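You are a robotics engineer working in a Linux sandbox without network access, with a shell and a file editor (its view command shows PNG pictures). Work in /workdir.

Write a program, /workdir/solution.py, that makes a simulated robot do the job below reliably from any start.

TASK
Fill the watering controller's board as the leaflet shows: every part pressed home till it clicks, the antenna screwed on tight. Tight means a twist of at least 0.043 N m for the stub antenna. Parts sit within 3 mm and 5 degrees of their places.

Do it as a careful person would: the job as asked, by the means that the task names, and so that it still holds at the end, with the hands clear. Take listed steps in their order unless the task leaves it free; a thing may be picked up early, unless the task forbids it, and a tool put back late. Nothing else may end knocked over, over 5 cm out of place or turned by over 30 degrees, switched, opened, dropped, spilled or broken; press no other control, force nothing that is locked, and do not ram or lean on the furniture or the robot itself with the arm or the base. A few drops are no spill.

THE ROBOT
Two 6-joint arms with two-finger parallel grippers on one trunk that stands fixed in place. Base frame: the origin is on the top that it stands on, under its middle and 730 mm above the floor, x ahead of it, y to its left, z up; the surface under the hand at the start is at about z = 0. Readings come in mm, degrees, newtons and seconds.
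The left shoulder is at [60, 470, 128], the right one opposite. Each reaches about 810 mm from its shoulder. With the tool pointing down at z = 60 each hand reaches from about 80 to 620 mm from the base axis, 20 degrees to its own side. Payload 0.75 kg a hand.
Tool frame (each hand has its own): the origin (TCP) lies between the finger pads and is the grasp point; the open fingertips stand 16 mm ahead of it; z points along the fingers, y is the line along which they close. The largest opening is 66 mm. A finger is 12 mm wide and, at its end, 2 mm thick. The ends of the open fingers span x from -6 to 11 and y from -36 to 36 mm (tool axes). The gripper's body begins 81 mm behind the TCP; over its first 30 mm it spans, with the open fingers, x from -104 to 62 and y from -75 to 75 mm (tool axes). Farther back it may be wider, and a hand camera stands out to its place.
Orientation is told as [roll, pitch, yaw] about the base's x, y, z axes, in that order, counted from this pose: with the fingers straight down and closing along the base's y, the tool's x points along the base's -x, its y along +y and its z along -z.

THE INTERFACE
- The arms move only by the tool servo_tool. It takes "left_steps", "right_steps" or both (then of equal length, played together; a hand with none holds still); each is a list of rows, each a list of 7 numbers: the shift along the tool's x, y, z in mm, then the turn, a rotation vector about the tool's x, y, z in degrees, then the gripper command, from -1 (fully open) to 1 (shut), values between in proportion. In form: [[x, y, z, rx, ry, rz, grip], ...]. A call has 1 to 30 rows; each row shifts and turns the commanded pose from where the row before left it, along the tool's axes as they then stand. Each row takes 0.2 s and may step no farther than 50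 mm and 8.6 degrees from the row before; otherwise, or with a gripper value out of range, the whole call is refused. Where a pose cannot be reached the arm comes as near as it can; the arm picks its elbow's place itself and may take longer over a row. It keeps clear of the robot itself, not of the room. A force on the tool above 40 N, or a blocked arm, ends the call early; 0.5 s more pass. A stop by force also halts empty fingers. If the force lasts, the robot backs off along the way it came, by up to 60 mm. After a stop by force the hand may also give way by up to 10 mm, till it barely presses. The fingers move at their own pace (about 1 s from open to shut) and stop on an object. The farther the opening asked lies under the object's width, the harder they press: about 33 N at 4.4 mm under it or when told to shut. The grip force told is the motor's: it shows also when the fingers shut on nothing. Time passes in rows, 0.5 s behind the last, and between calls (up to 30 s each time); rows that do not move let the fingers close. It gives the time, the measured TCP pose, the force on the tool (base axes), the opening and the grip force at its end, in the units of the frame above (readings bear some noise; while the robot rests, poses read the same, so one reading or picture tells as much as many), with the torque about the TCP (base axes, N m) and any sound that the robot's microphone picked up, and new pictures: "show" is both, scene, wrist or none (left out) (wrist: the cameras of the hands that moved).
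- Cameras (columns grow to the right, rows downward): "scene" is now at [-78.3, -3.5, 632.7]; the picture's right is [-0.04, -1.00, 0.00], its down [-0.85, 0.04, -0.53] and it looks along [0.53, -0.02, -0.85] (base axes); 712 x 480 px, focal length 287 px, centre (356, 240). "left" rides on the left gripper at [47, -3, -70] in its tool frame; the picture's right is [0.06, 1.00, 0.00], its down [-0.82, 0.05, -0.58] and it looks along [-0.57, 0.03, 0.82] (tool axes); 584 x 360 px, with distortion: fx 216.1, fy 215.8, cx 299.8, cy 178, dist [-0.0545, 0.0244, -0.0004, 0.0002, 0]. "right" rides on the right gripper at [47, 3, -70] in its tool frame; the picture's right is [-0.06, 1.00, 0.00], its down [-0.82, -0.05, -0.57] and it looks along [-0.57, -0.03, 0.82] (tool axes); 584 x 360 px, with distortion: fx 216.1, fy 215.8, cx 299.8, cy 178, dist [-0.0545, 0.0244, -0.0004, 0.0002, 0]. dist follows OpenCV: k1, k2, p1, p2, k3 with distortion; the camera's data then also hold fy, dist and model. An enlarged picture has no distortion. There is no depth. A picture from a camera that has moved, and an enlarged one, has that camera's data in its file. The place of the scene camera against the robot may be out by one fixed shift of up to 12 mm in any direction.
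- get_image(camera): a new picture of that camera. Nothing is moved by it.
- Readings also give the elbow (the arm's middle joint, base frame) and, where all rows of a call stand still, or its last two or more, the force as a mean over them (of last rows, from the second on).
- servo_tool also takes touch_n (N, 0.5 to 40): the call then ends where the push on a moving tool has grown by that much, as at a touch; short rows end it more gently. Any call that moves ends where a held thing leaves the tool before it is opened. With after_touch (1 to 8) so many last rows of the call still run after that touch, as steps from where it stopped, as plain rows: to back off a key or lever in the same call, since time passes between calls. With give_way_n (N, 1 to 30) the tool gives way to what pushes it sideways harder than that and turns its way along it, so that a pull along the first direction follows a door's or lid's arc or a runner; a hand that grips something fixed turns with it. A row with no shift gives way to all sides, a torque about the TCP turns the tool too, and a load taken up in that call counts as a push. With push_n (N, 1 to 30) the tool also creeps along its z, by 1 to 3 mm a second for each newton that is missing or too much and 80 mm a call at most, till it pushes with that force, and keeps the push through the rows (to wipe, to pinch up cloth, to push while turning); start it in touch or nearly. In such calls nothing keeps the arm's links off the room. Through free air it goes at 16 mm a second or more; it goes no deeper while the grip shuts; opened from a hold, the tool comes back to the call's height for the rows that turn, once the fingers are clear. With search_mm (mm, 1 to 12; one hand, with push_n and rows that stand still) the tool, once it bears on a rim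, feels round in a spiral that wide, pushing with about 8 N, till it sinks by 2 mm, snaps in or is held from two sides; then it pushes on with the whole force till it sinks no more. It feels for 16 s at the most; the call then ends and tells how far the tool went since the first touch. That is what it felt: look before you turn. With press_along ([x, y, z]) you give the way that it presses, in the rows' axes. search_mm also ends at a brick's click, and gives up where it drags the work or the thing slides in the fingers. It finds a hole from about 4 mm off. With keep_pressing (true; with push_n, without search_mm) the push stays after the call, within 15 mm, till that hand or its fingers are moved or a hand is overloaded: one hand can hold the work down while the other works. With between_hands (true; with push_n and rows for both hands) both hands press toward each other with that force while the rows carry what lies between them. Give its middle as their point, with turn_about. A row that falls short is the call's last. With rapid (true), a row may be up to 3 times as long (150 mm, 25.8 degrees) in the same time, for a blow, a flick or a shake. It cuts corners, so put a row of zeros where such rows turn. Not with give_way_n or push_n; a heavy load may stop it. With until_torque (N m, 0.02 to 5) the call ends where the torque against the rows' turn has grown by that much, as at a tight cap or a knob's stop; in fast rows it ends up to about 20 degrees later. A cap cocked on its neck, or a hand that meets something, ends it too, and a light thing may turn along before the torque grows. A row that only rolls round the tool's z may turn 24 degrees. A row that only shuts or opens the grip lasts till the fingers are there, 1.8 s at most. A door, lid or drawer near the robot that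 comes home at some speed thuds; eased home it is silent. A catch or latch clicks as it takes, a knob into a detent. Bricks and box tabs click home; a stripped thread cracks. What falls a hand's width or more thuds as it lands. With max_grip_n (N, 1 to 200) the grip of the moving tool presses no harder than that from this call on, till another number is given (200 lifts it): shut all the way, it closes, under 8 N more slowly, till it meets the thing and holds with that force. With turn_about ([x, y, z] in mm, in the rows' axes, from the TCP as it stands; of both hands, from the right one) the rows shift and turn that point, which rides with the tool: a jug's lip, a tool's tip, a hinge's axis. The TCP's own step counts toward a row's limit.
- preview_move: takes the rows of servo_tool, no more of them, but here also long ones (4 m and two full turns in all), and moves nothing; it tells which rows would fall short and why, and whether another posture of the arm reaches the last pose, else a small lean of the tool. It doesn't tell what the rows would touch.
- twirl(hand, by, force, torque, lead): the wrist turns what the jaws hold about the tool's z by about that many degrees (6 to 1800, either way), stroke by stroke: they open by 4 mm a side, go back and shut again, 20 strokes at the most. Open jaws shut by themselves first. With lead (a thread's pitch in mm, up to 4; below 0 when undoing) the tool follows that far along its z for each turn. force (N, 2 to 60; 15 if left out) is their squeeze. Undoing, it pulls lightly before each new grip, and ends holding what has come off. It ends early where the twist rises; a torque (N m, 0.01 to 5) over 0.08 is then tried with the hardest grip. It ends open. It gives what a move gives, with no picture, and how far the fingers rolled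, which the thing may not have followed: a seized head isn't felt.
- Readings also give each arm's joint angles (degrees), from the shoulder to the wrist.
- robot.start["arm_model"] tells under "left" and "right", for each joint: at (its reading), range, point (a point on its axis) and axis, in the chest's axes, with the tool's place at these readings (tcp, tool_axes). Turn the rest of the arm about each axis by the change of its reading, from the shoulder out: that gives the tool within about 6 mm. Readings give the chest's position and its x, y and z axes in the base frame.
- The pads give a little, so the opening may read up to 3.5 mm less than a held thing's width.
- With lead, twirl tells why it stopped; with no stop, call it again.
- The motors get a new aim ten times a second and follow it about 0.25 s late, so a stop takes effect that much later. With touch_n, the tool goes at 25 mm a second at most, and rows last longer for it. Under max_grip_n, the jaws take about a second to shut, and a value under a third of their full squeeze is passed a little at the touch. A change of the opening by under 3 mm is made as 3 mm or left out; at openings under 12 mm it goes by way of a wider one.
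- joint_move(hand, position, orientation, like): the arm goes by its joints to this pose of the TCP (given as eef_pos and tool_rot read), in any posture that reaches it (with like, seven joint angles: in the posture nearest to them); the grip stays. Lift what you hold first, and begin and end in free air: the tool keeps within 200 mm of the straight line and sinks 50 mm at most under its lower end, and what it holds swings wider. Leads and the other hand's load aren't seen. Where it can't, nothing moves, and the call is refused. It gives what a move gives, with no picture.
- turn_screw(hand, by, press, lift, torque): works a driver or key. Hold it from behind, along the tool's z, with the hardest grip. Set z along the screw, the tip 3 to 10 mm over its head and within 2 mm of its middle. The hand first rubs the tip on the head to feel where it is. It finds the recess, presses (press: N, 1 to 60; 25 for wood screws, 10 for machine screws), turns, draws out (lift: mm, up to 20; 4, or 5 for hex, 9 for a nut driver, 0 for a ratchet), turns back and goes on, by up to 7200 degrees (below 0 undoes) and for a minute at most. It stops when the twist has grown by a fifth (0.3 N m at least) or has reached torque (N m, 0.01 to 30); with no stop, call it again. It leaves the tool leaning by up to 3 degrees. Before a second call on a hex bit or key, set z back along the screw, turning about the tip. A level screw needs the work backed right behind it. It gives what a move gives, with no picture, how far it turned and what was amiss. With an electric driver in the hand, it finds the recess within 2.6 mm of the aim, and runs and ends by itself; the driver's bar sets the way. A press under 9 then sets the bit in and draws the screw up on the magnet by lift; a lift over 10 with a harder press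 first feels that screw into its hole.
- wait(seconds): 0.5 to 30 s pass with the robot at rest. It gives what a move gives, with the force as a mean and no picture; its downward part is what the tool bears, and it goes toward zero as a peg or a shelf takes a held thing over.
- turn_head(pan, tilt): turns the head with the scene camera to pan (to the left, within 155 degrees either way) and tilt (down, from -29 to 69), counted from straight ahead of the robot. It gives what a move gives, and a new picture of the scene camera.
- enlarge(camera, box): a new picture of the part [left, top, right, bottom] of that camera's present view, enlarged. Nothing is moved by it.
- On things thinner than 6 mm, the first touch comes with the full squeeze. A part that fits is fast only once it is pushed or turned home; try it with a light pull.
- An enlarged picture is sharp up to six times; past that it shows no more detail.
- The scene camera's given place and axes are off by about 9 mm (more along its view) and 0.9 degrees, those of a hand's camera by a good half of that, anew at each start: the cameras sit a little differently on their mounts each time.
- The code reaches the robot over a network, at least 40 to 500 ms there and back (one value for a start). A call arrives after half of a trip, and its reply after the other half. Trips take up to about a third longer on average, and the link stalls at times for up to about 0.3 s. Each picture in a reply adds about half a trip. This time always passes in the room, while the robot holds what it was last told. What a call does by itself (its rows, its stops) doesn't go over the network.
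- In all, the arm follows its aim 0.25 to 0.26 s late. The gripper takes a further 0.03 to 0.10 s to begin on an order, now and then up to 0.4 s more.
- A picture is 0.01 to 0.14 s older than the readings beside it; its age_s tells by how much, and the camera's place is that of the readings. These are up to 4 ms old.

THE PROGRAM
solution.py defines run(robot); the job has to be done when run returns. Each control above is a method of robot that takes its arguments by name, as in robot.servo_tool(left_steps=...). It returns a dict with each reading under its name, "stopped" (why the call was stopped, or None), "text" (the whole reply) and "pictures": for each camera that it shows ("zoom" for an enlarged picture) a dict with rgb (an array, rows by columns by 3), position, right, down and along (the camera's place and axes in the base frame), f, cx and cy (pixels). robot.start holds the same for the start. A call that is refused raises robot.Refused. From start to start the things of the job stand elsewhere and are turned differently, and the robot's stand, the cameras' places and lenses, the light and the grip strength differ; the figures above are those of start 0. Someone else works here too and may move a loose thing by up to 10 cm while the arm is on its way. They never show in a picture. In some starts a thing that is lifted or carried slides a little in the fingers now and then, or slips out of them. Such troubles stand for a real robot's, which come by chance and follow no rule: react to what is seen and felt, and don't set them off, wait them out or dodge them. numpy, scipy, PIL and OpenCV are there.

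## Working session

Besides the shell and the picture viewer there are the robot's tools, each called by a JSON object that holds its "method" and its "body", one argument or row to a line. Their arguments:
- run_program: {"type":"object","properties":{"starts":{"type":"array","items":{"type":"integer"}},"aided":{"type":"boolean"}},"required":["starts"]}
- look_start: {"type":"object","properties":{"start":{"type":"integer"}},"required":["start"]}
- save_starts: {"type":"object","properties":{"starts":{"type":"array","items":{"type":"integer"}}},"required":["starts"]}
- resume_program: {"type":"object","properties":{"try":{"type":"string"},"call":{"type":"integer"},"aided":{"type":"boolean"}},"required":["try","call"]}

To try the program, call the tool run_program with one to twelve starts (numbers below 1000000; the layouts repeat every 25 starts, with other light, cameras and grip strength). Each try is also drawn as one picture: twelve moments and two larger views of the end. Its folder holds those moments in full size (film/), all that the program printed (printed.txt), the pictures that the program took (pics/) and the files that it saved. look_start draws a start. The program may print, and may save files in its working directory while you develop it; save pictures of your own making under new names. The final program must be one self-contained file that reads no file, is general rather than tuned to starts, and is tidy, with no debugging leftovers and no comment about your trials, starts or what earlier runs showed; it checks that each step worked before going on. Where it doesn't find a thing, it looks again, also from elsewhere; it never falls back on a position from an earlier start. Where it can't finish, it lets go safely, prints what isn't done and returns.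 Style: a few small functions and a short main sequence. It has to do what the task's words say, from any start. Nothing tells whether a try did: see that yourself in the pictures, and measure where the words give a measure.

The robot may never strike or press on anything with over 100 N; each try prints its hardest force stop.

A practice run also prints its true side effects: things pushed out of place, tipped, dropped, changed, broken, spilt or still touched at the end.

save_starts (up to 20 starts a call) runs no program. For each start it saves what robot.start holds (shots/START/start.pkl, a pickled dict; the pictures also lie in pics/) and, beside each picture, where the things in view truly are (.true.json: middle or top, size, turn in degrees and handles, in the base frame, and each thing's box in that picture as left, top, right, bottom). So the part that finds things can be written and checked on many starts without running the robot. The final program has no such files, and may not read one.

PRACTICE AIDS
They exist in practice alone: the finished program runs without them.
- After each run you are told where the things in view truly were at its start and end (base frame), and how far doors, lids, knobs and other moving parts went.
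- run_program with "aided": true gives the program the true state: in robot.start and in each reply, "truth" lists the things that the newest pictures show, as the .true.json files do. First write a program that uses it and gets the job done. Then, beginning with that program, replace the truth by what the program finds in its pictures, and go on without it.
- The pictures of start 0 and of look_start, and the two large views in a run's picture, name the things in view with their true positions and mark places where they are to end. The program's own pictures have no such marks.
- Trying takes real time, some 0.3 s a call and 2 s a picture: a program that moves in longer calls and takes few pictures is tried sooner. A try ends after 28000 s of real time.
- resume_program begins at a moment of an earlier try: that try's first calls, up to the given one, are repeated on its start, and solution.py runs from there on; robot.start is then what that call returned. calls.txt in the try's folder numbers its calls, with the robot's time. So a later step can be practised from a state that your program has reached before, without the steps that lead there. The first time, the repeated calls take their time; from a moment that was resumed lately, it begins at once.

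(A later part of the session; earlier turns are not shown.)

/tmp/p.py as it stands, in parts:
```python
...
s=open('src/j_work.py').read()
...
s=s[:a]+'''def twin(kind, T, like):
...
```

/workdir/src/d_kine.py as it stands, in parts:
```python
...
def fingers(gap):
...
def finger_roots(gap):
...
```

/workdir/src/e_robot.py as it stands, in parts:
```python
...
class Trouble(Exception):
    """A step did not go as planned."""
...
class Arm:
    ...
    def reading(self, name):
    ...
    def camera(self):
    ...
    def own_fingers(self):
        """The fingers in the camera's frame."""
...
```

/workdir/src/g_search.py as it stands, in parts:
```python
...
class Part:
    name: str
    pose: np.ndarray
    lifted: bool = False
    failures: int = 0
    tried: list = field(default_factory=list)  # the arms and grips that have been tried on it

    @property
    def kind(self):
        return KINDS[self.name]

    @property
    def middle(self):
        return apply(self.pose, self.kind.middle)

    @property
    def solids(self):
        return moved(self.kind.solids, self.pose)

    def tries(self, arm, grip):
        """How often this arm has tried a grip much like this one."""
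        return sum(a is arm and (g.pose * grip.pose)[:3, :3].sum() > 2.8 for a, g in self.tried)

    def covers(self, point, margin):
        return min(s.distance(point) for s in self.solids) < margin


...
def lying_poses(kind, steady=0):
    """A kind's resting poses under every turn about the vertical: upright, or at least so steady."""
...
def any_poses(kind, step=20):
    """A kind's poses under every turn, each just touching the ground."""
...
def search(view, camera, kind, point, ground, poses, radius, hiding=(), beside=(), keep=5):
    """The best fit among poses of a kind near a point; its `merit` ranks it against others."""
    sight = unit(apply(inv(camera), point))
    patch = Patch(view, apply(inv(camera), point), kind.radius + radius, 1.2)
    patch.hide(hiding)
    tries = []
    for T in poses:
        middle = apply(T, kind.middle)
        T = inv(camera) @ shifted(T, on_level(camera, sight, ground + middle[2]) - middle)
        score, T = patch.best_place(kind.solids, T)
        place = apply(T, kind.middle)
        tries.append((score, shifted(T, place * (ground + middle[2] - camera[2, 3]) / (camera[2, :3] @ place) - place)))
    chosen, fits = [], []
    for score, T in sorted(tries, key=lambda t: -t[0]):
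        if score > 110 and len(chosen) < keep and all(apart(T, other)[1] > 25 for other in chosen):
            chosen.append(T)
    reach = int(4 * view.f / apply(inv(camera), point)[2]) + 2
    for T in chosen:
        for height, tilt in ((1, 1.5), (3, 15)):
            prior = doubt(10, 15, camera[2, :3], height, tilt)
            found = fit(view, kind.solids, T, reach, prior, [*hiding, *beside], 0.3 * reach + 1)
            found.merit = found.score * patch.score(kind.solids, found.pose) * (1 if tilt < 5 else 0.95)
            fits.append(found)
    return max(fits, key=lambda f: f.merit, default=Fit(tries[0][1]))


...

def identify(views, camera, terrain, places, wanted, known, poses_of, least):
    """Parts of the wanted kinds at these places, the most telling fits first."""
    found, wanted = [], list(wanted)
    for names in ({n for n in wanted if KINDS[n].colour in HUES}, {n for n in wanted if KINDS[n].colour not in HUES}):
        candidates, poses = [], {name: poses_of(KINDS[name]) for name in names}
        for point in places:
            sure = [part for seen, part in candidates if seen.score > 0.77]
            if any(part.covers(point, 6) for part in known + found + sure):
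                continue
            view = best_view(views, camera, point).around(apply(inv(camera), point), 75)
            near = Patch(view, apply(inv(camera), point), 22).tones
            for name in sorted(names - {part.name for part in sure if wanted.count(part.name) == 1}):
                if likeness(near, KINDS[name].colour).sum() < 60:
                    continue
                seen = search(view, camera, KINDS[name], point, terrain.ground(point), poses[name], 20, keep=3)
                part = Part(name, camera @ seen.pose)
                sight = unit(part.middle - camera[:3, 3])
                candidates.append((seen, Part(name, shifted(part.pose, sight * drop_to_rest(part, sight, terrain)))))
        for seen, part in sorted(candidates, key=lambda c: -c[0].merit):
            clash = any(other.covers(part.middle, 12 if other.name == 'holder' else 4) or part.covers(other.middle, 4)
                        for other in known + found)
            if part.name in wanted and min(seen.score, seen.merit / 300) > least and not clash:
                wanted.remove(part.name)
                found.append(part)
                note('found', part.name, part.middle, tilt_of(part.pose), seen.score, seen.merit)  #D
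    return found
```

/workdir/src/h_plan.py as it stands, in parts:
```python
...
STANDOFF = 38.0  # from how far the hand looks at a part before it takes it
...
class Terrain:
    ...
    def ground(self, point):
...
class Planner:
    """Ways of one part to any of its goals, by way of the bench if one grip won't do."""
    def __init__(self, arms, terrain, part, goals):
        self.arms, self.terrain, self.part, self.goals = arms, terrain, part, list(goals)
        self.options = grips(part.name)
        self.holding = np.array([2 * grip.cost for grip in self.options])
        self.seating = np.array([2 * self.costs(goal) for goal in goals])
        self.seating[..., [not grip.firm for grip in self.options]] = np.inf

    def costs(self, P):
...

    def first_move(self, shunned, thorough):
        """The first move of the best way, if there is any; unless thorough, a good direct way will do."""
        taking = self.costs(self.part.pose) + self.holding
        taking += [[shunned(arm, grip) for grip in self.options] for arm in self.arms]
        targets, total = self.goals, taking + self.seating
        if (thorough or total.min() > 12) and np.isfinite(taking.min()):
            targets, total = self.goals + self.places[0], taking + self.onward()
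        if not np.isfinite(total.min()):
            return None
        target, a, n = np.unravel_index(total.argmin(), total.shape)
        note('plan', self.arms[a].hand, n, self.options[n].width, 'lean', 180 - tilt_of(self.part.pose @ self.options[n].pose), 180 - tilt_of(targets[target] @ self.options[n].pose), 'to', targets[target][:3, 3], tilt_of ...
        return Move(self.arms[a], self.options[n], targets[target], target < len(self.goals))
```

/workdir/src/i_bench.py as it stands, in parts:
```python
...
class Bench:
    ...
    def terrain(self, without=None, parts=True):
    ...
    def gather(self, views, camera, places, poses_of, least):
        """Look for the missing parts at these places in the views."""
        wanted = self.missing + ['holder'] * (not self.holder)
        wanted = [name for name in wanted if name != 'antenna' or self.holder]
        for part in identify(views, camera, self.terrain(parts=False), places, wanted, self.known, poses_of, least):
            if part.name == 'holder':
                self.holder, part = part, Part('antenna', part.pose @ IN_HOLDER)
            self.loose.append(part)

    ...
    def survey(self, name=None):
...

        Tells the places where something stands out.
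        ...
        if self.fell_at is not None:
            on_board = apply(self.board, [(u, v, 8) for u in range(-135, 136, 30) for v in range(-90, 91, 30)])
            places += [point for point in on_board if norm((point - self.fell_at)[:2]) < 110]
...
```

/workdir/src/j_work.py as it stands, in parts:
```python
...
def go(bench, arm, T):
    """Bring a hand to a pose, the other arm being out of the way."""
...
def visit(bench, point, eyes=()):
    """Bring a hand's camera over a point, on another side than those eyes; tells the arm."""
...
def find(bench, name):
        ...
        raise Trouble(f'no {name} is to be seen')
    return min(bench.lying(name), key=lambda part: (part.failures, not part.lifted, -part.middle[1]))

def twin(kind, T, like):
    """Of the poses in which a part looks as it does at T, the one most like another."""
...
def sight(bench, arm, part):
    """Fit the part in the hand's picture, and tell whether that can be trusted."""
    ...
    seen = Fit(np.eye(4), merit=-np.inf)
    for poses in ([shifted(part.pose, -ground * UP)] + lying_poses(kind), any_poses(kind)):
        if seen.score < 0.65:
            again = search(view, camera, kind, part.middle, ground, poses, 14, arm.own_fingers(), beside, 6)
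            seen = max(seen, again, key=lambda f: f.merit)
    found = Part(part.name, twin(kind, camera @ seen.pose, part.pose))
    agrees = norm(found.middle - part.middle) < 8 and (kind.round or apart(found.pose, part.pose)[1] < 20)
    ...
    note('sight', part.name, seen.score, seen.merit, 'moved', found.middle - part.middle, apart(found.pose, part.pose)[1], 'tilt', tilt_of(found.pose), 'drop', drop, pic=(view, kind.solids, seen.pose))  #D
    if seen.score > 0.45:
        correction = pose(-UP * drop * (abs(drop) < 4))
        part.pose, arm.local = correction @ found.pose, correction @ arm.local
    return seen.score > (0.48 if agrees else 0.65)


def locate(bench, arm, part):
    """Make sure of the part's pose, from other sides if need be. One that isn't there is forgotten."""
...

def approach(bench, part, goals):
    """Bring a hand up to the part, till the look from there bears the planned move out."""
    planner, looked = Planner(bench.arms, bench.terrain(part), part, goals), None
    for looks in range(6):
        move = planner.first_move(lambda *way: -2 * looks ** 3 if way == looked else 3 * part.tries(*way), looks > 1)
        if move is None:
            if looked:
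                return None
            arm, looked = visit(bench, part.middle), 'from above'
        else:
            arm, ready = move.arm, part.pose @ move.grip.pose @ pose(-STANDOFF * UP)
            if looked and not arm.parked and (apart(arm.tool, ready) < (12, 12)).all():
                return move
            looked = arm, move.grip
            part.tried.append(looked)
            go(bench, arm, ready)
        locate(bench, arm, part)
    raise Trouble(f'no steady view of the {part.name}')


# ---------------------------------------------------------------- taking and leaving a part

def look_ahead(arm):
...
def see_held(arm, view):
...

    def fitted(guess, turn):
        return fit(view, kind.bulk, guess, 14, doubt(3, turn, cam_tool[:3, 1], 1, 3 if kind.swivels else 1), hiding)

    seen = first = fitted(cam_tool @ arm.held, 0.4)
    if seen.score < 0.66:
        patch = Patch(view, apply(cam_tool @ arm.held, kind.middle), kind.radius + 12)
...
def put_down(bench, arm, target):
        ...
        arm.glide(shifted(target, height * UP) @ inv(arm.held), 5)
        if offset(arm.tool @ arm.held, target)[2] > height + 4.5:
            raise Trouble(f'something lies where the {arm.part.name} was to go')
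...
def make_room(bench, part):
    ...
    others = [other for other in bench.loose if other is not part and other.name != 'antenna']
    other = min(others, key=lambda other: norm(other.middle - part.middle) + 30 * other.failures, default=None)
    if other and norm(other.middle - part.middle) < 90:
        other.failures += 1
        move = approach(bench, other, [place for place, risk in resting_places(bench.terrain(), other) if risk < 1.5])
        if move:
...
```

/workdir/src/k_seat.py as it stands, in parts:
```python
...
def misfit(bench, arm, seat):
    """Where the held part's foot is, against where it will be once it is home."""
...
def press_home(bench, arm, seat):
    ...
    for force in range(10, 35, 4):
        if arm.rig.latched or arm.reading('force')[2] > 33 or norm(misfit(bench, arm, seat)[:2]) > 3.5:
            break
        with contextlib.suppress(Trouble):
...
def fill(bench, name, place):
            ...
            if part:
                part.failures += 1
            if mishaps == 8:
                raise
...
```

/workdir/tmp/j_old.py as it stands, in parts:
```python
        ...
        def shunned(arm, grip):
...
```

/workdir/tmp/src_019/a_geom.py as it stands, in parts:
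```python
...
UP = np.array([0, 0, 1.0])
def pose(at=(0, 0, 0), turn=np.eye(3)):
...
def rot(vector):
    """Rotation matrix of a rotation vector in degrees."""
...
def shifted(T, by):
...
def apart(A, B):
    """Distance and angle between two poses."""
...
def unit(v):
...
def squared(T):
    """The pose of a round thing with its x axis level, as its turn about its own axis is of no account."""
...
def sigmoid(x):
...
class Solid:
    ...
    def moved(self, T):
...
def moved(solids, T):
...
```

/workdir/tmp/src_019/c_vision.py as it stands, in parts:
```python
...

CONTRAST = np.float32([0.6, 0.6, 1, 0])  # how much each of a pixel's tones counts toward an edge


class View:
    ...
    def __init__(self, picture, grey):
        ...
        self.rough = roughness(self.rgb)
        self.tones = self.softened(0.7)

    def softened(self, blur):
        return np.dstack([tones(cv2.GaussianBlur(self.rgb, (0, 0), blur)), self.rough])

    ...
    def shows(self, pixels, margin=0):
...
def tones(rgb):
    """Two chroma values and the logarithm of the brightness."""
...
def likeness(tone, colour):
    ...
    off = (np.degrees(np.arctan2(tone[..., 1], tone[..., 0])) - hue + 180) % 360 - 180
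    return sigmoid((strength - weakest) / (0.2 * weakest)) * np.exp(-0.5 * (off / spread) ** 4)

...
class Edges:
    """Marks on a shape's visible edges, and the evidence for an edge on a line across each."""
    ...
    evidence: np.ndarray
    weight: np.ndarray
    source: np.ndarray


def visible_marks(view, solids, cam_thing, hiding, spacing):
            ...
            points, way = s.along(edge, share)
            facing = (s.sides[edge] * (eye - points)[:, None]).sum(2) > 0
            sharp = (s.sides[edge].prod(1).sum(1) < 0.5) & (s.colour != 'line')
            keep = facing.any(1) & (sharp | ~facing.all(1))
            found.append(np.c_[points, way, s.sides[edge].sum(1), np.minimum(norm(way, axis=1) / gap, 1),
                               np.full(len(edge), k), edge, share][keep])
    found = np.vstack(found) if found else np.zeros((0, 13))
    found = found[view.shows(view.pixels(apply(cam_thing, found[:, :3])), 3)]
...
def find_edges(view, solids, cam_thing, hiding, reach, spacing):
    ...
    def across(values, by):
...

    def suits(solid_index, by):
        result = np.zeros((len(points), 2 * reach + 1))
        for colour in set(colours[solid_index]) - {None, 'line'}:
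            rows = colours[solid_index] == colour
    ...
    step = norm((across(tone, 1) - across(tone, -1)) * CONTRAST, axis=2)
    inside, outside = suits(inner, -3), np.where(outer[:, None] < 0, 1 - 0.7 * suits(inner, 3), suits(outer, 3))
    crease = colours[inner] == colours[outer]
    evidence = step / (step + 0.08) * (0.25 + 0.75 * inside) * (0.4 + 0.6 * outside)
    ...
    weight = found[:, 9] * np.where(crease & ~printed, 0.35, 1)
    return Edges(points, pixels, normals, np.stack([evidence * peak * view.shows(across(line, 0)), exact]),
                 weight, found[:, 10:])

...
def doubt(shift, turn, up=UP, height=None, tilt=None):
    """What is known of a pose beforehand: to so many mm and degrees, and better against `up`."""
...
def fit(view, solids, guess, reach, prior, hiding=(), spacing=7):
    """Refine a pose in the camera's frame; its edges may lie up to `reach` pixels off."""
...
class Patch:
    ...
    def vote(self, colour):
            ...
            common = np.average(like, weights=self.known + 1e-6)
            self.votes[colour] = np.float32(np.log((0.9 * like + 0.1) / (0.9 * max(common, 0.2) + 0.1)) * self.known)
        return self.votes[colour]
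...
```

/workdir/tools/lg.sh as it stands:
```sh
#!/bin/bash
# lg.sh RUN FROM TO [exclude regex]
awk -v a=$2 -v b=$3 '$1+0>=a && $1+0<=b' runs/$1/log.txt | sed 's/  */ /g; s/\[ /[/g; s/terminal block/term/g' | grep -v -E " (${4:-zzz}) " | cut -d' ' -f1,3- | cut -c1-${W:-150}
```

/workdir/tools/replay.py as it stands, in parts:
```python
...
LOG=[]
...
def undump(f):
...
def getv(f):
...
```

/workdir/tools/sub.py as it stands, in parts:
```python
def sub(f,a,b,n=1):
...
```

View /workdir/tmp/m.png

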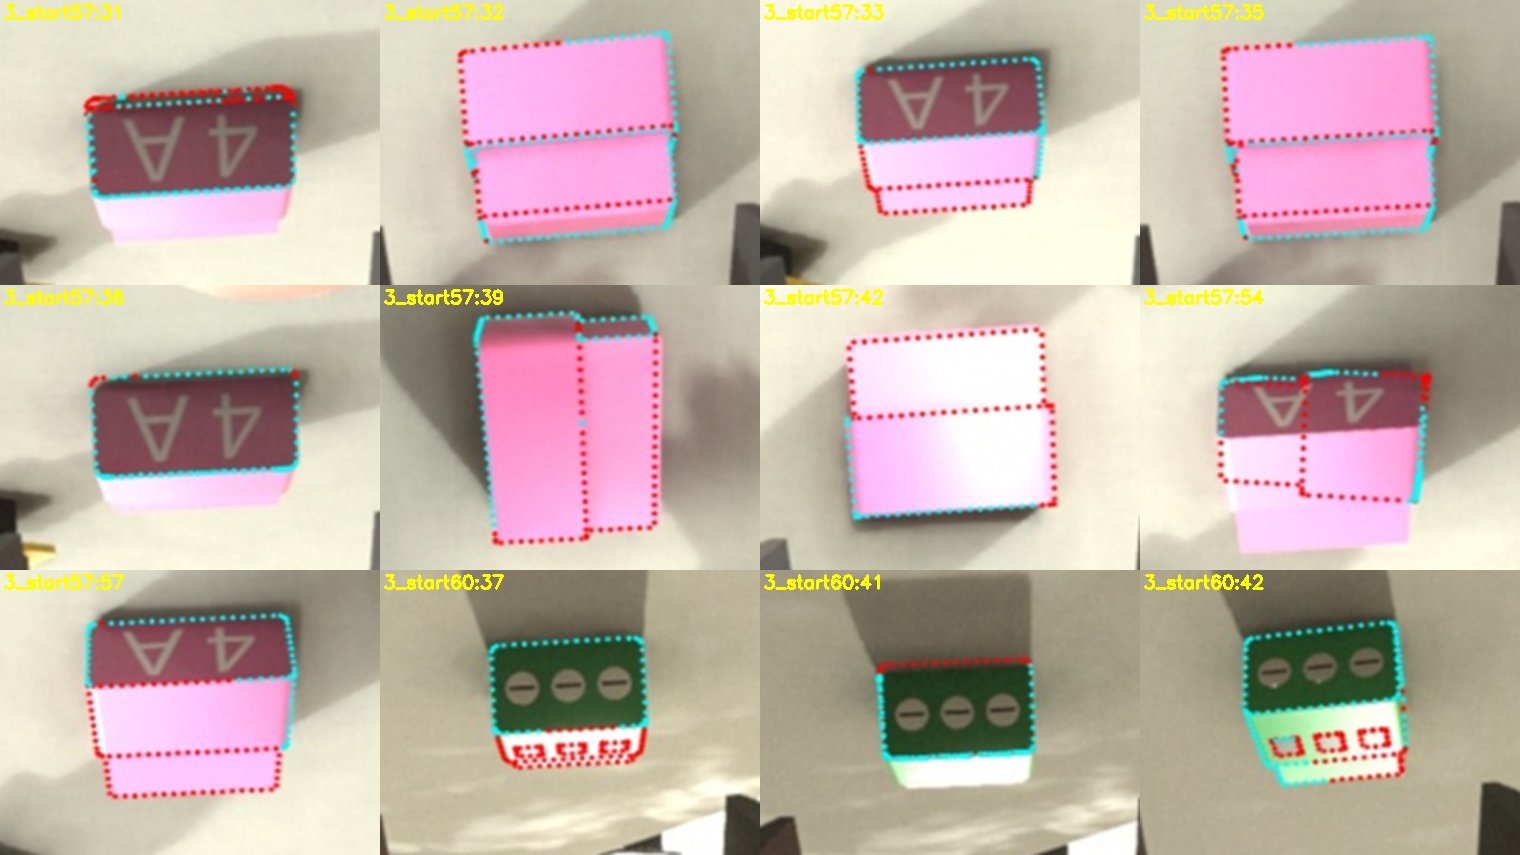

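```bash
cd /workdir; mkdir -p tmp/old023; cp src/* tmp/old023/; cat tools/sub.py; cat tools/dev.py | head -30; python - <<'E'
exec(open('tools/sub.py').read())
sub('c',"CONTRAST = np.float32([0.6, 0.6, 1, 0])  # how much each of a pixel's tones counts toward an edge",
"""CONTRAST = np.float32([0.6, 0.6, 1, 0])  # how much each of a pixel's tones counts toward an edge
GRAZING = 0.35  # cosine under which a face may mirror the room and lose its own colour""")
sub('c',"""        self.tones = self.softened(0.7)
""","""        self.glare = cv2.GaussianBlur(sigmoid((np.float32(picture['rgb'].max(2)) - 243) / 4), (0, 0), 0.7)
        self.tones = self.softened(0.7)
""")
E
grep -n "tones\|\.rough" src/*.py | grep -v "^src/c_vision"
```

```text
def sub(f,a,b,n=1):
    f=f if '/' in f else [x for x in __import__('glob').glob(f'/workdir/src/{f}_*.py')][0]
    s=open(f).read(); assert a in s,(f,a); open(f,'w').write(s.replace(a,b) if n==0 else s.replace(a,b,n))
import sys, glob, pickle, json, time
import numpy as np, cv2
np.set_printoptions(precision=2, suppress=True, linewidth=170)
def load(g, upto='z'):
    for f in sorted(glob.glob('/workdir/src/[a-z]_*.py')):
        if f.split('/')[-1][0]<=upto: exec(compile(open(f).read(), f, 'exec'), g)
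def draw(g, view, rgb, solids, T, hiding=(), col=(0,255,255), img=None):
    im=np.ascontiguousarray(rgb.copy()) if img is None else img
    e=g['find_edges'](view,solids,T,list(hiding),3,4)
    if e is not None:
        tr=g['match_edges'](view,e,T,.8)[1]
        for p,t in zip(e.pixels,tr):
            cv2.circle(im,(int(p[0]*16),int(p[1]*16)),12,col if t>.5 else (255,0,0),-1,cv2.LINE_AA,4)
    return im
src/f_calibrate.py:29:    green = np.uint8((likeness(view.tones, 'board') > 0.5) & (norm(view.tones[..., :2], axis=2) > 0.25))
src/g_search.py:94:    contrast = norm((view.tones[..., :3] - tones(cv2.resize(plain, tuple(view.size)))) * [1, 1, 0.6], axis=2)
src/g_search.py:95:    contrast += np.hypot(*edge_directions(view.tones[..., :3], 0.15)) * 0.5 + np.clip(0.15 * (view.rough - 2), 0, 0.3)
src/g_search.py:134:            near = Patch(view, apply(inv(camera), point), 22).tones
```

```bash
cd /workdir; python - <<'E'
import cv2,numpy as np
print(cv2.__version__)
a=np.random.rand(50,60,5).astype('f4'); p=np.float32(np.random.rand(7,9,2)*70-5)
r=cv2.remap(a,p,None,cv2.INTER_LINEAR,borderMode=cv2.BORDER_REPLICATE); print(r.shape,abs(r[...,4]-cv2.remap(a[...,4].copy(),p,None,cv2.INTER_LINEAR,borderMode=cv2.BORDER_REPLICATE)).max())
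exec(open('tools/sub.py').read())
sub('c',"np.float32([0.6, 0.6, 1, 0])","np.float32([0.6, 0.6, 1, 0, 0])")
sub('c',"""        return np.dstack([tones(cv2.GaussianBlur(self.rgb, (0, 0), blur)), self.rough])""",
"""        return np.dstack([tones(cv2.GaussianBlur(self.rgb, (0, 0), blur)), self.rough, self.glare])""")
sub('c',"""    return sigmoid((strength - weakest) / (0.2 * weakest)) * np.exp(-0.5 * (off / spread) ** 4)""",
"""    return sigmoid((strength - weakest) / (0.2 * weakest)) * np.exp(-0.5 * (off / (spread + 35 * tone[..., 4])) ** 4)""")
sub('c',"""            facing = (s.sides[edge] * (eye - points)[:, None]).sum(2) > 0
            sharp = (s.sides[edge].prod(1).sum(1) < 0.5) & (s.colour != 'line')
            keep = facing.any(1) & (sharp | ~facing.all(1))
            found.append(np.c_[points, way, s.sides[edge].sum(1), np.minimum(norm(way, axis=1) / gap, 1),
                               np.full(len(edge), k), edge, share][keep])
    found = np.vstack(found) if found else np.zeros((0, 13))""",
"""            facing = np.sort((s.sides[edge] * unit(eye - points)[:, None]).sum(2), axis=1)
            sharp = (s.sides[edge].prod(1).sum(1) < 0.5) & (s.colour != 'line')
            keep = (facing[:, 1] > 0) & (sharp | (facing[:, 0] <= 0))
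            faint = sharp & (facing[:, 1] < GRAZING)
            weight = np.minimum(norm(way, axis=1) / gap, 1) * np.where(faint, np.maximum(facing[:, 1], 0.1), 1)
            grazed = faint | (facing[:, 0] > 0) & (facing[:, 0] < GRAZING)
            found.append(np.c_[points, way, s.sides[edge].sum(1), weight, np.full(len(edge), k), grazed][keep])
    found = np.vstack(found) if found else np.zeros((0, 12))""")
sub('c',"""    def suits(solid_index, by):
        result = np.zeros((len(points), 2 * reach + 1))
""","""    def suits(solid_index, by):
        result = np.zeros((len(points), 2 * reach + 1))
""")
sub('c',"""    inside, outside = suits(inner, -3), np.where(outer[:, None] < 0, 1 - 0.7 * suits(inner, 3), suits(outer, 3))
""","""    excuse = 0.7 * np.maximum(tone[..., 4], found[:, 11:])
    inside = np.maximum(suits(inner, -3), across(excuse, -3))
    outside = np.where(outer[:, None] < 0, 1 - 0.7 * suits(inner, 3), np.maximum(suits(outer, 3), across(excuse, 3)))
""")
sub('c',"""    return Edges(points, pixels, normals, np.stack([evidence * peak * view.shows(across(line, 0)), exact]),
                 weight, found[:, 10:])""","""    return Edges(points, pixels, normals, np.stack([evidence * peak * view.shows(across(line, 0)), exact]), weight)""")
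sub('c',"""    weight: np.ndarray
    source: np.ndarray
""","""    weight: np.ndarray
""")
sub('c',"""            self.votes[colour] = np.float32(np.log((0.9 * like + 0.1) / (0.9 * max(common, 0.2) + 0.1)) * self.known)""",
"""            vote = np.log((0.9 * like + 0.1) / (0.9 * max(common, 0.2) + 0.1))
            self.votes[colour] = np.float32(np.maximum(vote, vote * (1 - 0.9 * self.tones[..., 4])) * self.known)""")
E
grep -n "source" src/*.py; python tmp/t_held.py 023_start87:23 023_start83:38 023_start60:14 020_start58:20 023_start60:49 023_start60:70
```

```text
4.12.0
(7, 9, 5) 0.0
023_start87:23 first 0.77 24 [-0.6 -0.2  0.1 -0.1  0.  -0.1] old [-5.8 -0.  27.9] view dir in part [  5. -20.  98.]
023_start83:38 first 0.91 31 [ 0.  -0.   0.1 -0.1 -0.  -0. ] old [-4.5  0.1 27.3] view dir in part [  6. -22.  97.]
023_start60:14 first 0.84 23 [-0.8  0.1  0.2  0.1 -0.  -0.1] old [-4.5 -0.  27.7] view dir in part [ -0. -21.  98.]
020_start58:20 first 0.79 26 [ 0.6  0.  -0.6  0.1  0.  -0.2] old [-5.5  0.  29.2] view dir in part [  3. -27.  96.]
023_start60:49 first 0.85 34 [ 0.6  0.1 -2.  -0.1  0.   0.1] old [12.2 -0.1 28. ] view dir in part [ -4. -99.  11.]
023_start60:70 first 0.82 36 [ 0.4 -0.1  0.2 -0.   0.   0. ] old [13.6  0.  27.5] view dir in part [ -4. -99.  11.]
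```

```bash
cd /workdir; python - <<'E'
exec(open('tools/sub.py').read())
sub('g',"(1 if tilt < 5 else 0.95)","(1 if tilt < 5 else 0.88)")
sub('g',"""    failures: int = 0
    tried: list = field(default_factory=list)  # the arms and grips that have been tried on it
""","""    attempt: tuple = None  # the arm and the grip last chosen for it
    failures: list = field(default_factory=list)  # the attempts that went wrong
""")
sub('g',"""    def tries(self, arm, grip):
        \"\"\"How often this arm has tried a grip much like this one.\"\"\"
        return sum(a is arm and (g.pose * grip.pose)[:3, :3].sum() > 2.8 for a, g in self.tried)
""","""    def failures_with(self, arm, grip):
        \"\"\"How often this arm has failed with a grip much like this one.\"\"\"
        return sum(a is arm and (g.pose * grip.pose)[:3, :3].sum() > 2.8 for a, g in filter(None, self.failures))
""")
sub('h',"""        self.holding = np.array([2 * grip.cost for grip in self.options])
""","""        self.holding = np.array([[2 * grip.cost + 4 * part.failures_with(arm, grip) for grip in self.options]
                                 for arm in arms])
""")
sub('h',"""    def first_move(self, shunned, thorough):
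        \"\"\"The first move of the best way, if there is any; unless thorough, a good direct way will do.\"\"\"
        taking = self.costs(self.part.pose) + self.holding
        taking += [[shunned(arm, grip) for grip in self.options] for arm in self.arms]
        targets, total = self.goals, taking + self.seating
        if (thorough or total.min() > 12) and np.isfinite(taking.min()):""",
"""    def first_move(self, begun, loyalty):
        \"\"\"The first move of the best way, if there is any. An attempt that has been begun is favoured.\"\"\"
        taking = self.costs(self.part.pose) + self.holding
        taking -= [[loyalty * ((arm, grip) == begun) for grip in self.options] for arm in self.arms]
        targets, total = self.goals, taking + self.seating
        if total.min() > 12 - loyalty and np.isfinite(taking.min()):""")
sub('j',"key=lambda part: (part.failures, not part.lifted, -part.middle[1]))","key=lambda part: (len(part.failures), not part.lifted, -part.middle[1]))")
sub('j',"""    for poses in ([shifted(part.pose, -ground * UP)] + lying_poses(kind), any_poses(kind)):
        if seen.score < 0.65:
            again = search(view, camera, kind, part.middle, ground, poses, 14, arm.own_fingers(), beside, 6)
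            seen = max(seen, again, key=lambda f: f.merit)
""","""    for poses, odds in (([shifted(part.pose, -ground * UP)], 1.2 if part.lifted else 1.05), (lying_poses(kind), 1),
                        (any_poses(kind), 0.85)):
        if odds >= 1 or seen.score < 0.65:
            again = search(view, camera, kind, part.middle, ground, poses, 14, arm.own_fingers(), beside, 6)
            seen = max(seen, replace(again, merit=again.merit * odds), key=lambda f: f.merit)
""")
sub('j',"""    if seen.score > 0.45:
        correction = pose(-UP * drop * (abs(drop) < 4))
        part.pose, arm.local = correction @ found.pose, correction @ arm.local
    return seen.score > (0.48 if agrees else 0.65)
""","""    if seen.score > (0.45 if agrees else 0.55):
        correction = pose(-UP * drop * (abs(drop) < 4))
        part.pose, arm.local = correction @ found.pose, correction @ arm.local
    return seen.score > (0.48 if agrees else 0.65)
""")
s=open('src/j_work.py').read()
a=s.index("def approach("); b=s.index("# ---------------------------------------------------------------- taking and")
s=s[:a]+'''def approach(bench, part, goals):
    """Bring a hand up to the part, till a look from there, or from aside, bears the planned move out."""
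    planner, part.attempt = Planner(bench.arms, bench.terrain(part), part, goals), None
    for looks in range(6):
        move = planner.first_move(part.attempt, 2 * looks ** 3)
        if move is None:
            if looks:
                return None
            arm = visit(bench, part.middle)
        else:
            arm, ready = move.arm, part.pose @ move.grip.pose @ pose(-STANDOFF * UP)
            if looks and not arm.parked and (apart(arm.tool, ready) < (12, 12)).all():
                return move
            go(bench, arm, ready)
            if looks > 1 and part.attempt == (arm, move.grip):
                return move
            part.attempt = arm, move.grip
        locate(bench, arm, part)
    raise Trouble(f'no steady view of the {part.name}')


'''+s[b:]
open('src/j_work.py','w').write(s)
sub('j',"""    def fitted(guess, turn):
        return fit(view, kind.bulk, guess, 14, doubt(3, turn, cam_tool[:3, 1], 1, 3 if kind.swivels else 1), hiding)

    seen = first = fitted(cam_tool @ arm.held, 0.4)
    if seen.score < 0.66:""","""    def fitted(guess, turn, reach=14):
        return fit(view, kind.bulk, guess, reach, doubt(3, turn, cam_tool[:3, 1], 1, 3 if kind.swivels else 1), hiding)

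    seen = first = max((fitted(cam_tool @ arm.held, 0.4, reach) for reach in (6, 14)), key=lambda f: f.score)
    if seen.score < 0.62:""")
sub('j',"norm(other.middle - part.middle) + 30 * other.failures, default=None)","norm(other.middle - part.middle) + 30 * len(other.failures),\n                default=None)")
sub('j',"        other.failures += 1\n","        other.failures.append(None)\n")
sub('k',"                part.failures += 1\n","                part.failures.append(part.attempt)\n")
sub('k',"""        if arm.rig.latched or arm.reading('force')[2] > 33 or norm(misfit(bench, arm, seat)[:2]) > 3.5:
            break""","""        astray = norm(misfit(bench, arm, seat)[:2]) > 3.5 or misfit(bench, arm, seat)[2] < -2
        if arm.rig.latched or arm.reading('force')[2] > 33 or astray:
            break""")
E
head -30 src/a_geom.py
```

```text
"""Fill the watering controller's board in the leaflet's order.

Every thing is described by a few convex solids. Pictures are fitted to these shapes,
which gives each pose against the camera; grips and moves are planned on the same
shapes. Lengths are in mm, poses are 4 x 4 matrices, and a_b is the pose of b in a.
"""
import contextlib
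import functools
import itertools
import re
from dataclasses import dataclass, field

import cv2
import numpy as np
from numpy.linalg import inv, norm
from scipy.optimize import least_squares
from scipy.spatial import ConvexHull
from scipy.spatial.transform import Rotation


# ---------------------------------------------------------------- poses

UP = np.array([0, 0, 1.0])


def pose(at=(0, 0, 0), turn=np.eye(3)):
    T = np.eye(4)
    T[:3, :3], T[:3, 3] = turn, at
    return T
```

```bash
cd /workdir; sed -i 's/from dataclasses import dataclass, field/from dataclasses import dataclass, field, replace/' src/a_geom.py; cat > tmp/t_sight.py <<'E'
import sys; sys.path.insert(0,'/workdir/tools')
from replay import *
np.set_printoptions(precision=1,suppress=True,linewidth=200)
rng=np.random.default_rng(0); S=[]
class A:
    local=np.eye(4)
    def look(s,*a): return s
    def around(s,*a): return s.v
    def own_fingers(s): return moved(fingers(s.gap+1)+finger_roots(s.gap),inv(s.mount))
for run in sorted(glob.glob('runs/'+sys.argv[1])):
    b=undump(sorted(glob.glob(run+'/bench_*.pkl'))[0])
    for l in open(run+'/log.txt'):
        m=re.search(r'sight ([a-z ]+) ([\d.]+) ([-\d.]+) moved.*tilt ([\d.]+) drop ([-\d.]+) #(\d+)',l)
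        if not m or (len(sys.argv)>2 and not re.search(sys.argv[2],m[1])): continue
        d,v=getv(f'{run}/v{int(m[6]):03d}.pkl')
        if len(d['cams'])!=1: continue
        a=A(); (a.camera,a.mount,a.gap),=d['cams'].values(); a.v=v
        old=Part(m[1],a.camera@d['pose']); p=Part(m[1],old.pose.copy())
        p.pose=pose(p.pose[:3,3]+rng.normal(0,1.5,3)*[1,1,0]-UP*float(m[5])*(abs(float(m[5]))<7),rot([0,0,rng.normal(0,3)])@p.pose[:3,:3])
        LOG.clear(); t=time.time(); ok=sight(b,a,p); x=LOG[-1]; new=Part(m[1],a.camera@x[0:0].__class__() if 0 else p.pose)
        dm=(new.middle-old.middle)[:2]; ang=apart(twin(p.kind,p.pose,old.pose),squared(old.pose) if p.kind.round else old.pose)[1]
        S.append((m[1],float(m[2]),x[2],time.time()-t))
        if norm(dm)>1.2 or (ang>3.5 and not p.kind.round) or abs(x[8]-float(m[4]))>3.5 or x[2]<max(float(m[2])-.08,.6): print(run[5:],m[6],m[1][:6],'old',m[2],m[4],m[5],'new %.2f %.0f tilt %.0f drop %.1f'%(x[2],x[3],x[8],x[10]),dm,round(ang),ok,flush=True)
for n in sorted({s[0] for s in S}): print(n,np.array([s[1:] for s in S if s[0]==n]).mean(0).round(2).tolist(),end='; ')
E
export OMP_NUM_THREADS=1; (python tmp/t_sight.py '023_start57' > tmp/o1.txt 2>&1 &) ; python tmp/t_sight.py '023_start[68]*' > tmp/o2.txt 2>&1; sleep 20; cat tmp/o1.txt; echo; cat tmp/o2.txt
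```

```text
023_start57 31 fuse old 0.67 116.89 -5.25 new 0.82 363 tilt 90 drop 0.0 [-8.9 -0. ] 153 True
023_start57 34 fuse old 0.71 116.00 -4.75 new 0.80 368 tilt 90 drop 0.2 [-9.5  0.1] 154 True
023_start57 36 fuse old 0.83 73.47 -5.00 new 0.73 349 tilt 90 drop 0.0 [-0.7 -0.2] 17 True
023_start57 37 fuse old 0.37 127.12 -5.75 new 0.78 397 tilt 91 drop 0.0 [-9.7 -0. ] 142 True
023_start57 42 fuse old 0.00 89.97 -0.25 new 0.75 262 tilt 94 drop 0.5 [-0.5 -0.5] 7 True
023_start57 46 fuse old 0.00 90.93 0.00 new 0.80 321 tilt 95 drop 0.2 [ 0.2 -0.3] 7 True
023_start57 50 fuse old 0.00 90.62 0.00 new 0.78 255 tilt 95 drop 1.2 [-0.7 -0.4] 6 True
023_start57 54 fuse old 0.57 80.76 4.00 new 0.80 410 tilt 91 drop 0.0 [-15.9   1.4] 99 True
023_start57 55 fuse old 0.57 95.27 2.75 new 0.83 769 tilt 92 drop 0.5 [ 2.5 -1.8] 4 True
023_start57 60 fuse old 0.59 114.83 -6.00 new 0.82 383 tilt 90 drop 0.2 [-6.  -0.3] 155 True
023_start57 62 fuse old 0.66 117.42 -5.25 new 0.80 359 tilt 90 drop 0.0 [-9.   0.1] 152 True
023_start57 64 fuse old 0.38 129.46 -6.00 new 0.78 405 tilt 91 drop 0.0 [-11.7   0.4] 140 True
023_start57 66 fuse old 0.79 89.34 0.50 new 0.88 748 tilt 94 drop 1.8 [-0.6  0.7] 8 True
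023_start57 73 fuse old 0.00 84.79 0.00 new 0.71 518 tilt 91 drop 0.2 [-1.2 -0.5] 11 True
023_start57 88 fuse old 0.75 89.99 1.75 new 0.87 692 tilt 90 drop 2.0 [-0.1 -0.5] 5 True
023_start57 98 fuse old 0.63 115.78 -4.75 new 0.77 317 tilt 90 drop 0.2 [-9.3  0.2] 154 True
023_start57 100 fuse old 0.49 144.13 -8.75 new 0.56 399 tilt 144 drop -9.0 [-0.  -0.1] 0 True
023_start57 101 fuse old 0.71 116.85 -5.00 new 0.80 365 tilt 90 drop 0.2 [-9.4  0.2] 153 True
023_start57 102 fuse old 0.00 114.01 -4.50 new 0.76 588 tilt 91 drop 0.0 [-1.  -0.2] 155 True
023_start57 103 fuse old 0.57 103.34 -11.25 new 0.78 325 tilt 91 drop -0.5 [-7.3  1.3] 110 True
023_start57 105 fuse old 0.72 117.49 -5.50 new 0.83 374 tilt 90 drop 0.0 [-8.5  0.1] 152 True
023_start57 108 fuse old 0.65 115.90 -4.75 new 0.81 333 tilt 91 drop 0.2 [-9.5  0.2] 154 True
023_start57 110 fuse old 0.64 92.66 -9.75 new 0.74 397 tilt 93 drop 0.0 [0.2 6.1] 86 True
023_start57 111 fuse old 0.49 138.01 -9.25 new 0.50 387 tilt 138 drop -9.2 [0. 0.] 0 True
023_start57 112 fuse old 0.57 82.19 -13.75 new 0.80 402 tilt 91 drop -0.5 [-1.   0.1] 78 True
alarm [0.78, 0.87, 0.84]; antenna [0.79, 0.77, 0.33]; clock board [0.84, 0.9, 0.96]; display [0.9, 0.92, 0.82]; fuse [0.57, 0.79, 0.79]; knob [0.66, 0.66, 0.69]; main controller [0.88, 0.89, 0.9]; power module [0.78, 0.85, 1.03]; relay [0.9, 0.93, 1.43]; soil board [0.78, 0.81, 0.95]; terminal block [0.88, 0.89, 0.72]; wireless board [0.71, 0.72, 1.21]; 
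023_start60 41 termin old 0.76 74.22 -4.25 new 0.70 328 tilt 90 drop -0.2 [-2.1  1.3] 17 True
023_start60 43 termin old 0.77 71.99 -4.75 new 0.68 333 tilt 90 drop 0.0 [-2.2  1.4] 19 True
023_start60 75 termin old 0.59 3.13 -10.75 new 0.68 322 tilt 2 drop -12.2 [-0.2 -0.8] 5 True
023_start60 76 termin old 0.58 5.84 -17.00 new 0.67 463 tilt 1 drop -18.5 [4.2 0.6] 7 True
023_start60 85 fuse old 0.61 87.14 -4.25 new 0.81 321 tilt 90 drop 0.0 [-3.3  4.5] 74 True
023_start60 87 fuse old 0.62 108.04 -3.00 new 0.84 330 tilt 91 drop -0.2 [-4.7  8.5] 161 True
023_start60 89 fuse old 0.77 89.29 0.00 new 0.87 711 tilt 94 drop 1.8 [0.1 0.7] 5 True
023_start60 175 knob old 0.59 88.46 -0.50 new 0.60 219 tilt 88 drop -0.5 [-0.  -0.1] 1 True
023_start65 19 termin old 0.47 90.31 3.00 new 0.65 353 tilt 91 drop 1.8 [-0.8  1.5] 1 True
023_start65 25 termin old 0.49 90.22 2.75 new 0.69 391 tilt 91 drop 1.8 [-0.7  1.2] 0 True
023_start65 103 main c old 0.12 101.39 3.00 new 0.83 599 tilt 1 drop 1.0 [-31.2  12.9] 136 True
023_start65 104 main c old 0.19 40.91 -5.25 new 0.39 158 tilt 144 drop -7.2 [ 0.5 -2.1] 5 False
023_start65 105 main c old 0.37 154.36 -9.00 new 0.46 286 tilt 155 drop 0.8 [-1.6  0.3] 1 False
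alarm [0.88, 0.88, 0.92]; antenna [0.82, 0.81, 0.36]; clock board [0.76, 0.82, 1.01]; display [0.9, 0.9, 0.84]; fuse [0.77, 0.85, 0.53]; knob [0.67, 0.69, 0.53]; main controller [0.54, 0.68, 3.02]; power module [0.77, 0.83, 1.04]; relay [0.88, 0.91, 1.36]; soil board [0.78, 0.8, 1.04]; terminal block [0.78, 0.83, 0.71]; wireless board [0.78, 0.8, 1.2]; 
```

```bash
cd /workdir; W=170 tools/lg.sh 023_start65 445 485 "step|wiggled|seat|board|push|peck"; W=250 tools/lg.sh 023_start88 245 275 "step|wiggled|seat|board|push|peck"; W=170 tools/lg.sh 023_start60 370 460 "step|wiggled|seat|push|peck"; python tmp/crop.py 4 023_start65:{103,104,105} 023_start60:{75,76,77,78,79}
```

```text
450 reply servo_tool heard: snap
450 home [-0. -0.1 0.7 -0.1 0.2 0.2]
453 ===== main controller [-108. -46.] [161.9 117.4 11.7]
453 plan left 20 20.00 lean 0.79 0.00 to [267.2 124.9 24. ] 0.00 cost 1.06
455 sight main controller 0.12 52.05 moved [-10. 24.4 23.9] 141.09 tilt 101.39 drop 3.00 #103
458 sight main controller 0.19 36.18 moved [13.8 1.7 14.7] 92.47 tilt 40.91 drop -5.25 #104
460 sight main controller 0.37 176.89 moved [30.1 -12.5 10.8] 168.20 tilt 154.36 drop -9.00 #105
460 TROUBLE the main controller is not where it was seen
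476 found main controller [121.2 155.5 9.2] 0.69 0.78 1310.10
476 ===== main controller [-108. -46.] [121.2 155.5 9.2]
476 plan left 20 20.00 lean 0.69 0.00 to [266.5 126. 24. ] 0.00 cost 1.16
478 sight main controller 0.72 1255.52 moved [-0.7 -0.7 0.7] 0.48 tilt 0.35 drop 0.75 #106
478 plan left 20 20.00 lean 0.35 0.00 to [266.5 126. 24. ] 0.00 cost -0.84
481 at part [-0.3 -0.6 0.8]
482 gripped 18.90 20.00 [-0.6 0.2 0.1]
484 held 0.77 [-0.4 0. -0.6 0. 0. 0. ] gap 18.90 #107
259 found relay [177.5 143.2 12.1] 113.73 0.81 650.17
259 ===== relay [20. 26.] [177.5 143.2 12.1]
259 plan left 0 19.00 lean 33.73 23.17 to [419.1 223.4 17.6] 56.83 cost 12.34
261 reply servo_tool left hand out of reach, approached as far as the arm can: row 2 (row 2: the arm would meet the robot's body; short by 7.0 mm and 1.0 degrees)
261 TROUBLE the arm fell short
265 reply servo_tool left hand out of reach, approached as far as the arm can: row 3 (row 3: the arm would meet the robot's body; short by 8.0 mm and 0.0 degrees)
265 ===== relay [20. 26.] [177.5 143.2 12.1]
265 plan right 0 19.00 lean 33.73 23.17 to [291.4 -271.1 17.6] 56.83 cost 12.39
272 sight relay 0.85 768.18 moved [-1.2 -1.4 -1.5] 5.51 tilt 108.24 drop -1.25 #53
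272 plan right 0 19.00 lean 28.24 23.17 to [291.4 -271.1 17.6] 56.83 cost 10.22
378 board 0.81 [314.1 19.7 24.1]
387 found term [378.5 80.7 48.3] 7.82 0.69 498.25
387 ===== term [20. 72.] [378.5 80.7 48.3]
387 plan left 189 20.00 lean 5.03 10.00 to [384.7 -4.6 24. ] 0.00 cost 1.76
389 sight term 0.59 312.07 moved [13.8 3.4 -2.8] 10.61 tilt 3.13 drop -10.75 #75
392 sight term 0.58 414.45 moved [-9.9 -1.6 -6.1] 10.17 tilt 5.84 drop -17.00 #76
394 sight term 0.70 283.42 moved [6.8 10.3 1.5] 11.50 tilt 1.87 drop -15.00 #77
394 plan left 122 12.00 lean 8.75 10.00 to [384.7 -4.6 24. ] 0.00 cost 4.03
397 sight term 0.92 523.23 moved [0.9 -10.5 -3.3] 4.63 tilt 0.85 drop -18.00 #78
397 plan left 1 12.00 lean 0.85 0.00 to [384.7 -4.6 24. ] 0.00 cost 15.22
399 sight term 0.80 492.11 moved [0.2 3.5 2.3] 6.67 tilt 5.83 drop -16.50 #79
399 plan left 1 12.00 lean 5.83 0.00 to [384.7 -4.6 24. ] 0.00 cost -48.13
404 at part [1.6 0.9 1. ]
405 gripped 0.00 12.00 [1.1 0.6 0.6]
405 TROUBLE the fingers did not close well on the term
409 ===== term [20. 72.] [390.2 85.8 40. ]
409 plan left 122 12.00 lean 4.40 10.00 to [384.7 -4.6 24. ] 0.00 cost 8.31
411 sight term 0.82 497.11 moved [-0.4 -4.4 -1.5] 7.44 tilt 1.74 drop -17.50 #80
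411 plan left 1 12.00 lean 1.74 0.00 to [384.7 -4.6 24. ] 0.00 cost 12.35
413 sight term 0.69 430.49 moved [0.2 4.4 1.9] 7.34 tilt 5.73 drop -16.25 #81
413 plan left 1 12.00 lean 5.73 0.00 to [384.7 -4.6 24. ] 0.00 cost -10.87
417 at part [0.6 0.2 0.6]
418 gripped 0.00 12.00 [0.5 0.2 0.5]
418 TROUBLE the fingers did not close well on the term
418 GAVE UP term the fingers did not close well on the term
422 ===== fuse [64. 72.] [146. -206.8 6.3]
422 plan right 577 21.00 lean 0.80 0.00 to [280.8 -264.9 17.1] 90.00 cost 15.06
425 sight fuse 0.85 717.73 moved [-0. -0.1 0.6] 0.90 tilt 90.05 drop 0.75 #82
425 plan right 577 21.00 lean 0.06 0.00 to [280.8 -264.9 17.1] 90.00 cost 13.04
428 at part [0.8 0.1 -0.6]
429 gripped 20.20 21.00 [0.6 0.2 -1. ]
431 held 0.53 [-0.2 -0.2 0.2 -0.4 0.1 0.2] gap 20.20 #83
433 held 0.83 [-0.7 -0.2 1.1 0. -0. -0.2] gap 20.20 #84
436 put [0.6 0.2 -0.3 -0. 0.1 0.2] [1.1 0.5 4.8]
439 ===== fuse [64. 72.] [286. -274. 17.1]
439 plan right 368 26.00 lean 50.00 40.00 to [382.1 -48.5 24. ] 0.00 cost 5.63
441 sight fuse 0.61 253.20 moved [3.2 -2.4 -1. ] 72.41 tilt 87.14 drop -4.25 #85
444 sight fuse 0.85 675.90 moved [-3. 1.6 1.2] 71.96 tilt 89.94 drop 0.00 #86
444 plan right 368 26.00 lean 49.94 40.00 to [382.1 -48.5 24. ] 0.00 cost 3.61
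447 sight fuse 0.62 254.20 moved [4.2 -5.9 0. ] 162.01 tilt 108.04 drop -3.00 #87
450 sight fuse 0.73 607.63 moved [-4.3 5.9 -1.6] 86.76 tilt 165.13 drop -4.50 #88
450 plan right 118 26.00 lean 25.27 50.00 to [280.8 -264.9 17.1] 90.00 cost 24.88
452 sight fuse 0.77 579.01 moved [0. 0.5 -1.2] 76.03 tilt 89.29 drop 0.00 #89
452 plan right 118 26.00 lean 50.73 50.00 to [280.8 -264.9 17.1] 90.00 cost -34.11
454 sight fuse 0.84 546.94 moved [0.3 -1. -0. ] 1.81 tilt 89.70 drop 0.25 #90
454 plan right 118 26.00 lean 50.30 50.00 to [280.8 -264.9 17.1] 90.00 cost -108.48
457 at part [0.3 -1.2 -0.5]
458 gripped 24.90 26.00 [0.6 -1.6 -0.7]
460 held 0.85 [0.2 -0.1 -0.9 -0. 0.2 -0.1] gap 24.90 #91
```

View /workdir/tmp/m.png

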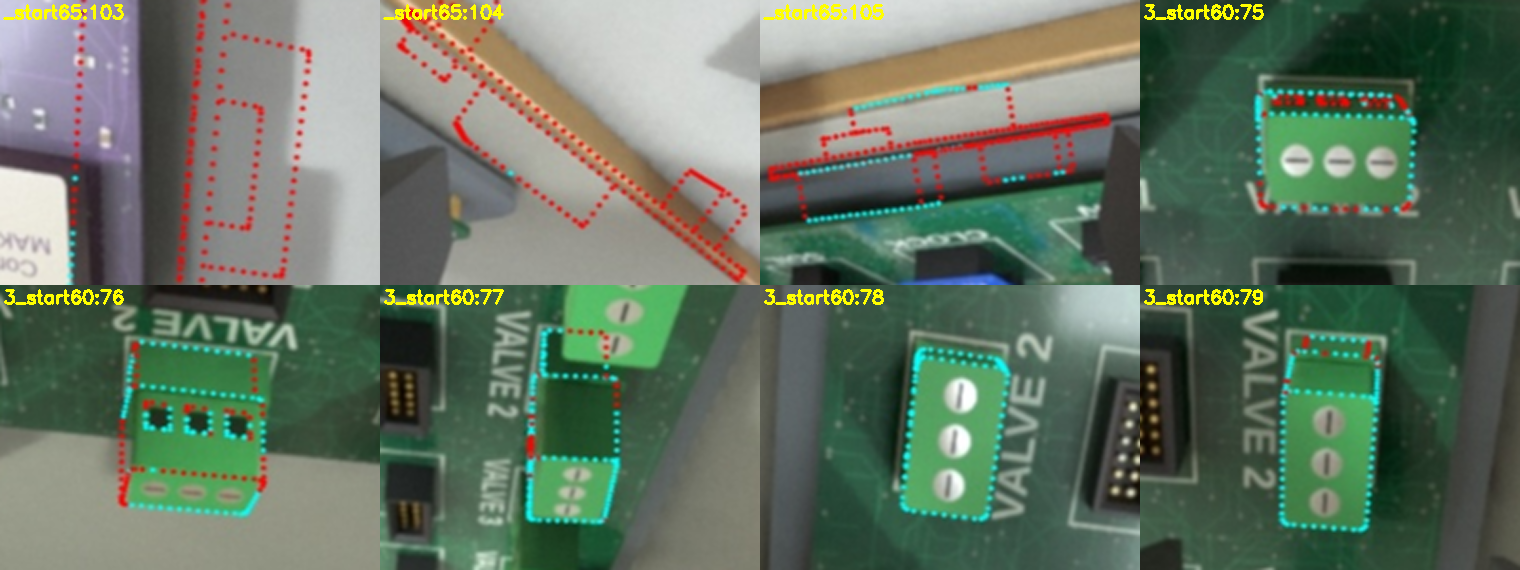

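```bash
cd /workdir; grep -l "left the tool" runs/0*/log.txt | tr '\n' ' '; grep -h "left the tool" runs/0{17,18,19,20,23}*/log.txt | grep reply | cut -c1-110; python - <<'E'
exec(open('tools/sub.py').read())
sub('g','''def identify(views, camera, terrain, places, wanted, known, poses_of, least):
    """Parts of the wanted kinds at these places, the most telling fits first."""
    found, wanted = [], list(wanted)
''','''def identify(views, camera, terrain, places, wanted, known, seated, poses_of, least):
    """Parts of the wanted kinds at these places, the most telling fits first."""
    found, wanted, known = [], list(wanted), known + seated
    hiding = moved([s for part in seated for s in part.solids], inv(camera))
''')
sub('g',"terrain.ground(point), poses[name], 20, keep=3)","terrain.ground(point), poses[name], 20, hiding, keep=3)")
sub('i','''    @property
    def known(self):
        """All parts whose place is known, and what has wrongly been taken for one."""
        seated = [Part(part.name, self.board @ part.pose) for part in self.seated]
        return self.loose + self.mistaken + seated + [self.holder] * bool(self.holder)
''','''    @property
    def known(self):
        """The loose things whose place is known, and what has wrongly been taken for a part."""
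        return self.loose + self.mistaken + [self.holder] * bool(self.holder)
''')
sub('i','''        for part in identify(views, camera, self.terrain(parts=False), places, wanted, self.known, poses_of, least):
''','''        ground, seated = self.terrain(parts=False), [Part(part.name, self.board @ part.pose) for part in self.seated]
        for part in identify(views, camera, ground, places, wanted, self.known, seated, poses_of, least):
''')
sub('i',"[(u, v, 8) for u in range(-135, 136, 30) for v in range(-90, 91, 30)]","[(u, v, 8) for u in range(-150, 151, 30) for v in range(-120, 121, 30)]")
sub('j','''    if seen.score > (0.45 if agrees else 0.55):
        correction''','''    if abs(drop) > 13:
        return False
    if seen.score > (0.45 if agrees else 0.55):
        correction''')
sub('j',"target)[2] > height + 4.5:","target)[2] > max(height, 8) + 4.5:")
E
```

```text
runs/016_start23/log.txt runs/016_start6/log.txt runs/020_start53/log.txt runs/022_start30/log.txt runs/023_start60/log.txt 449 811s   reply servo_tool stopped in row 18 (right hand): the held thing left the tool; the commanded pose i
369 629s   reply servo_tool stopped in row 5 (right hand): the held thing left the tool; the commanded pose is
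```

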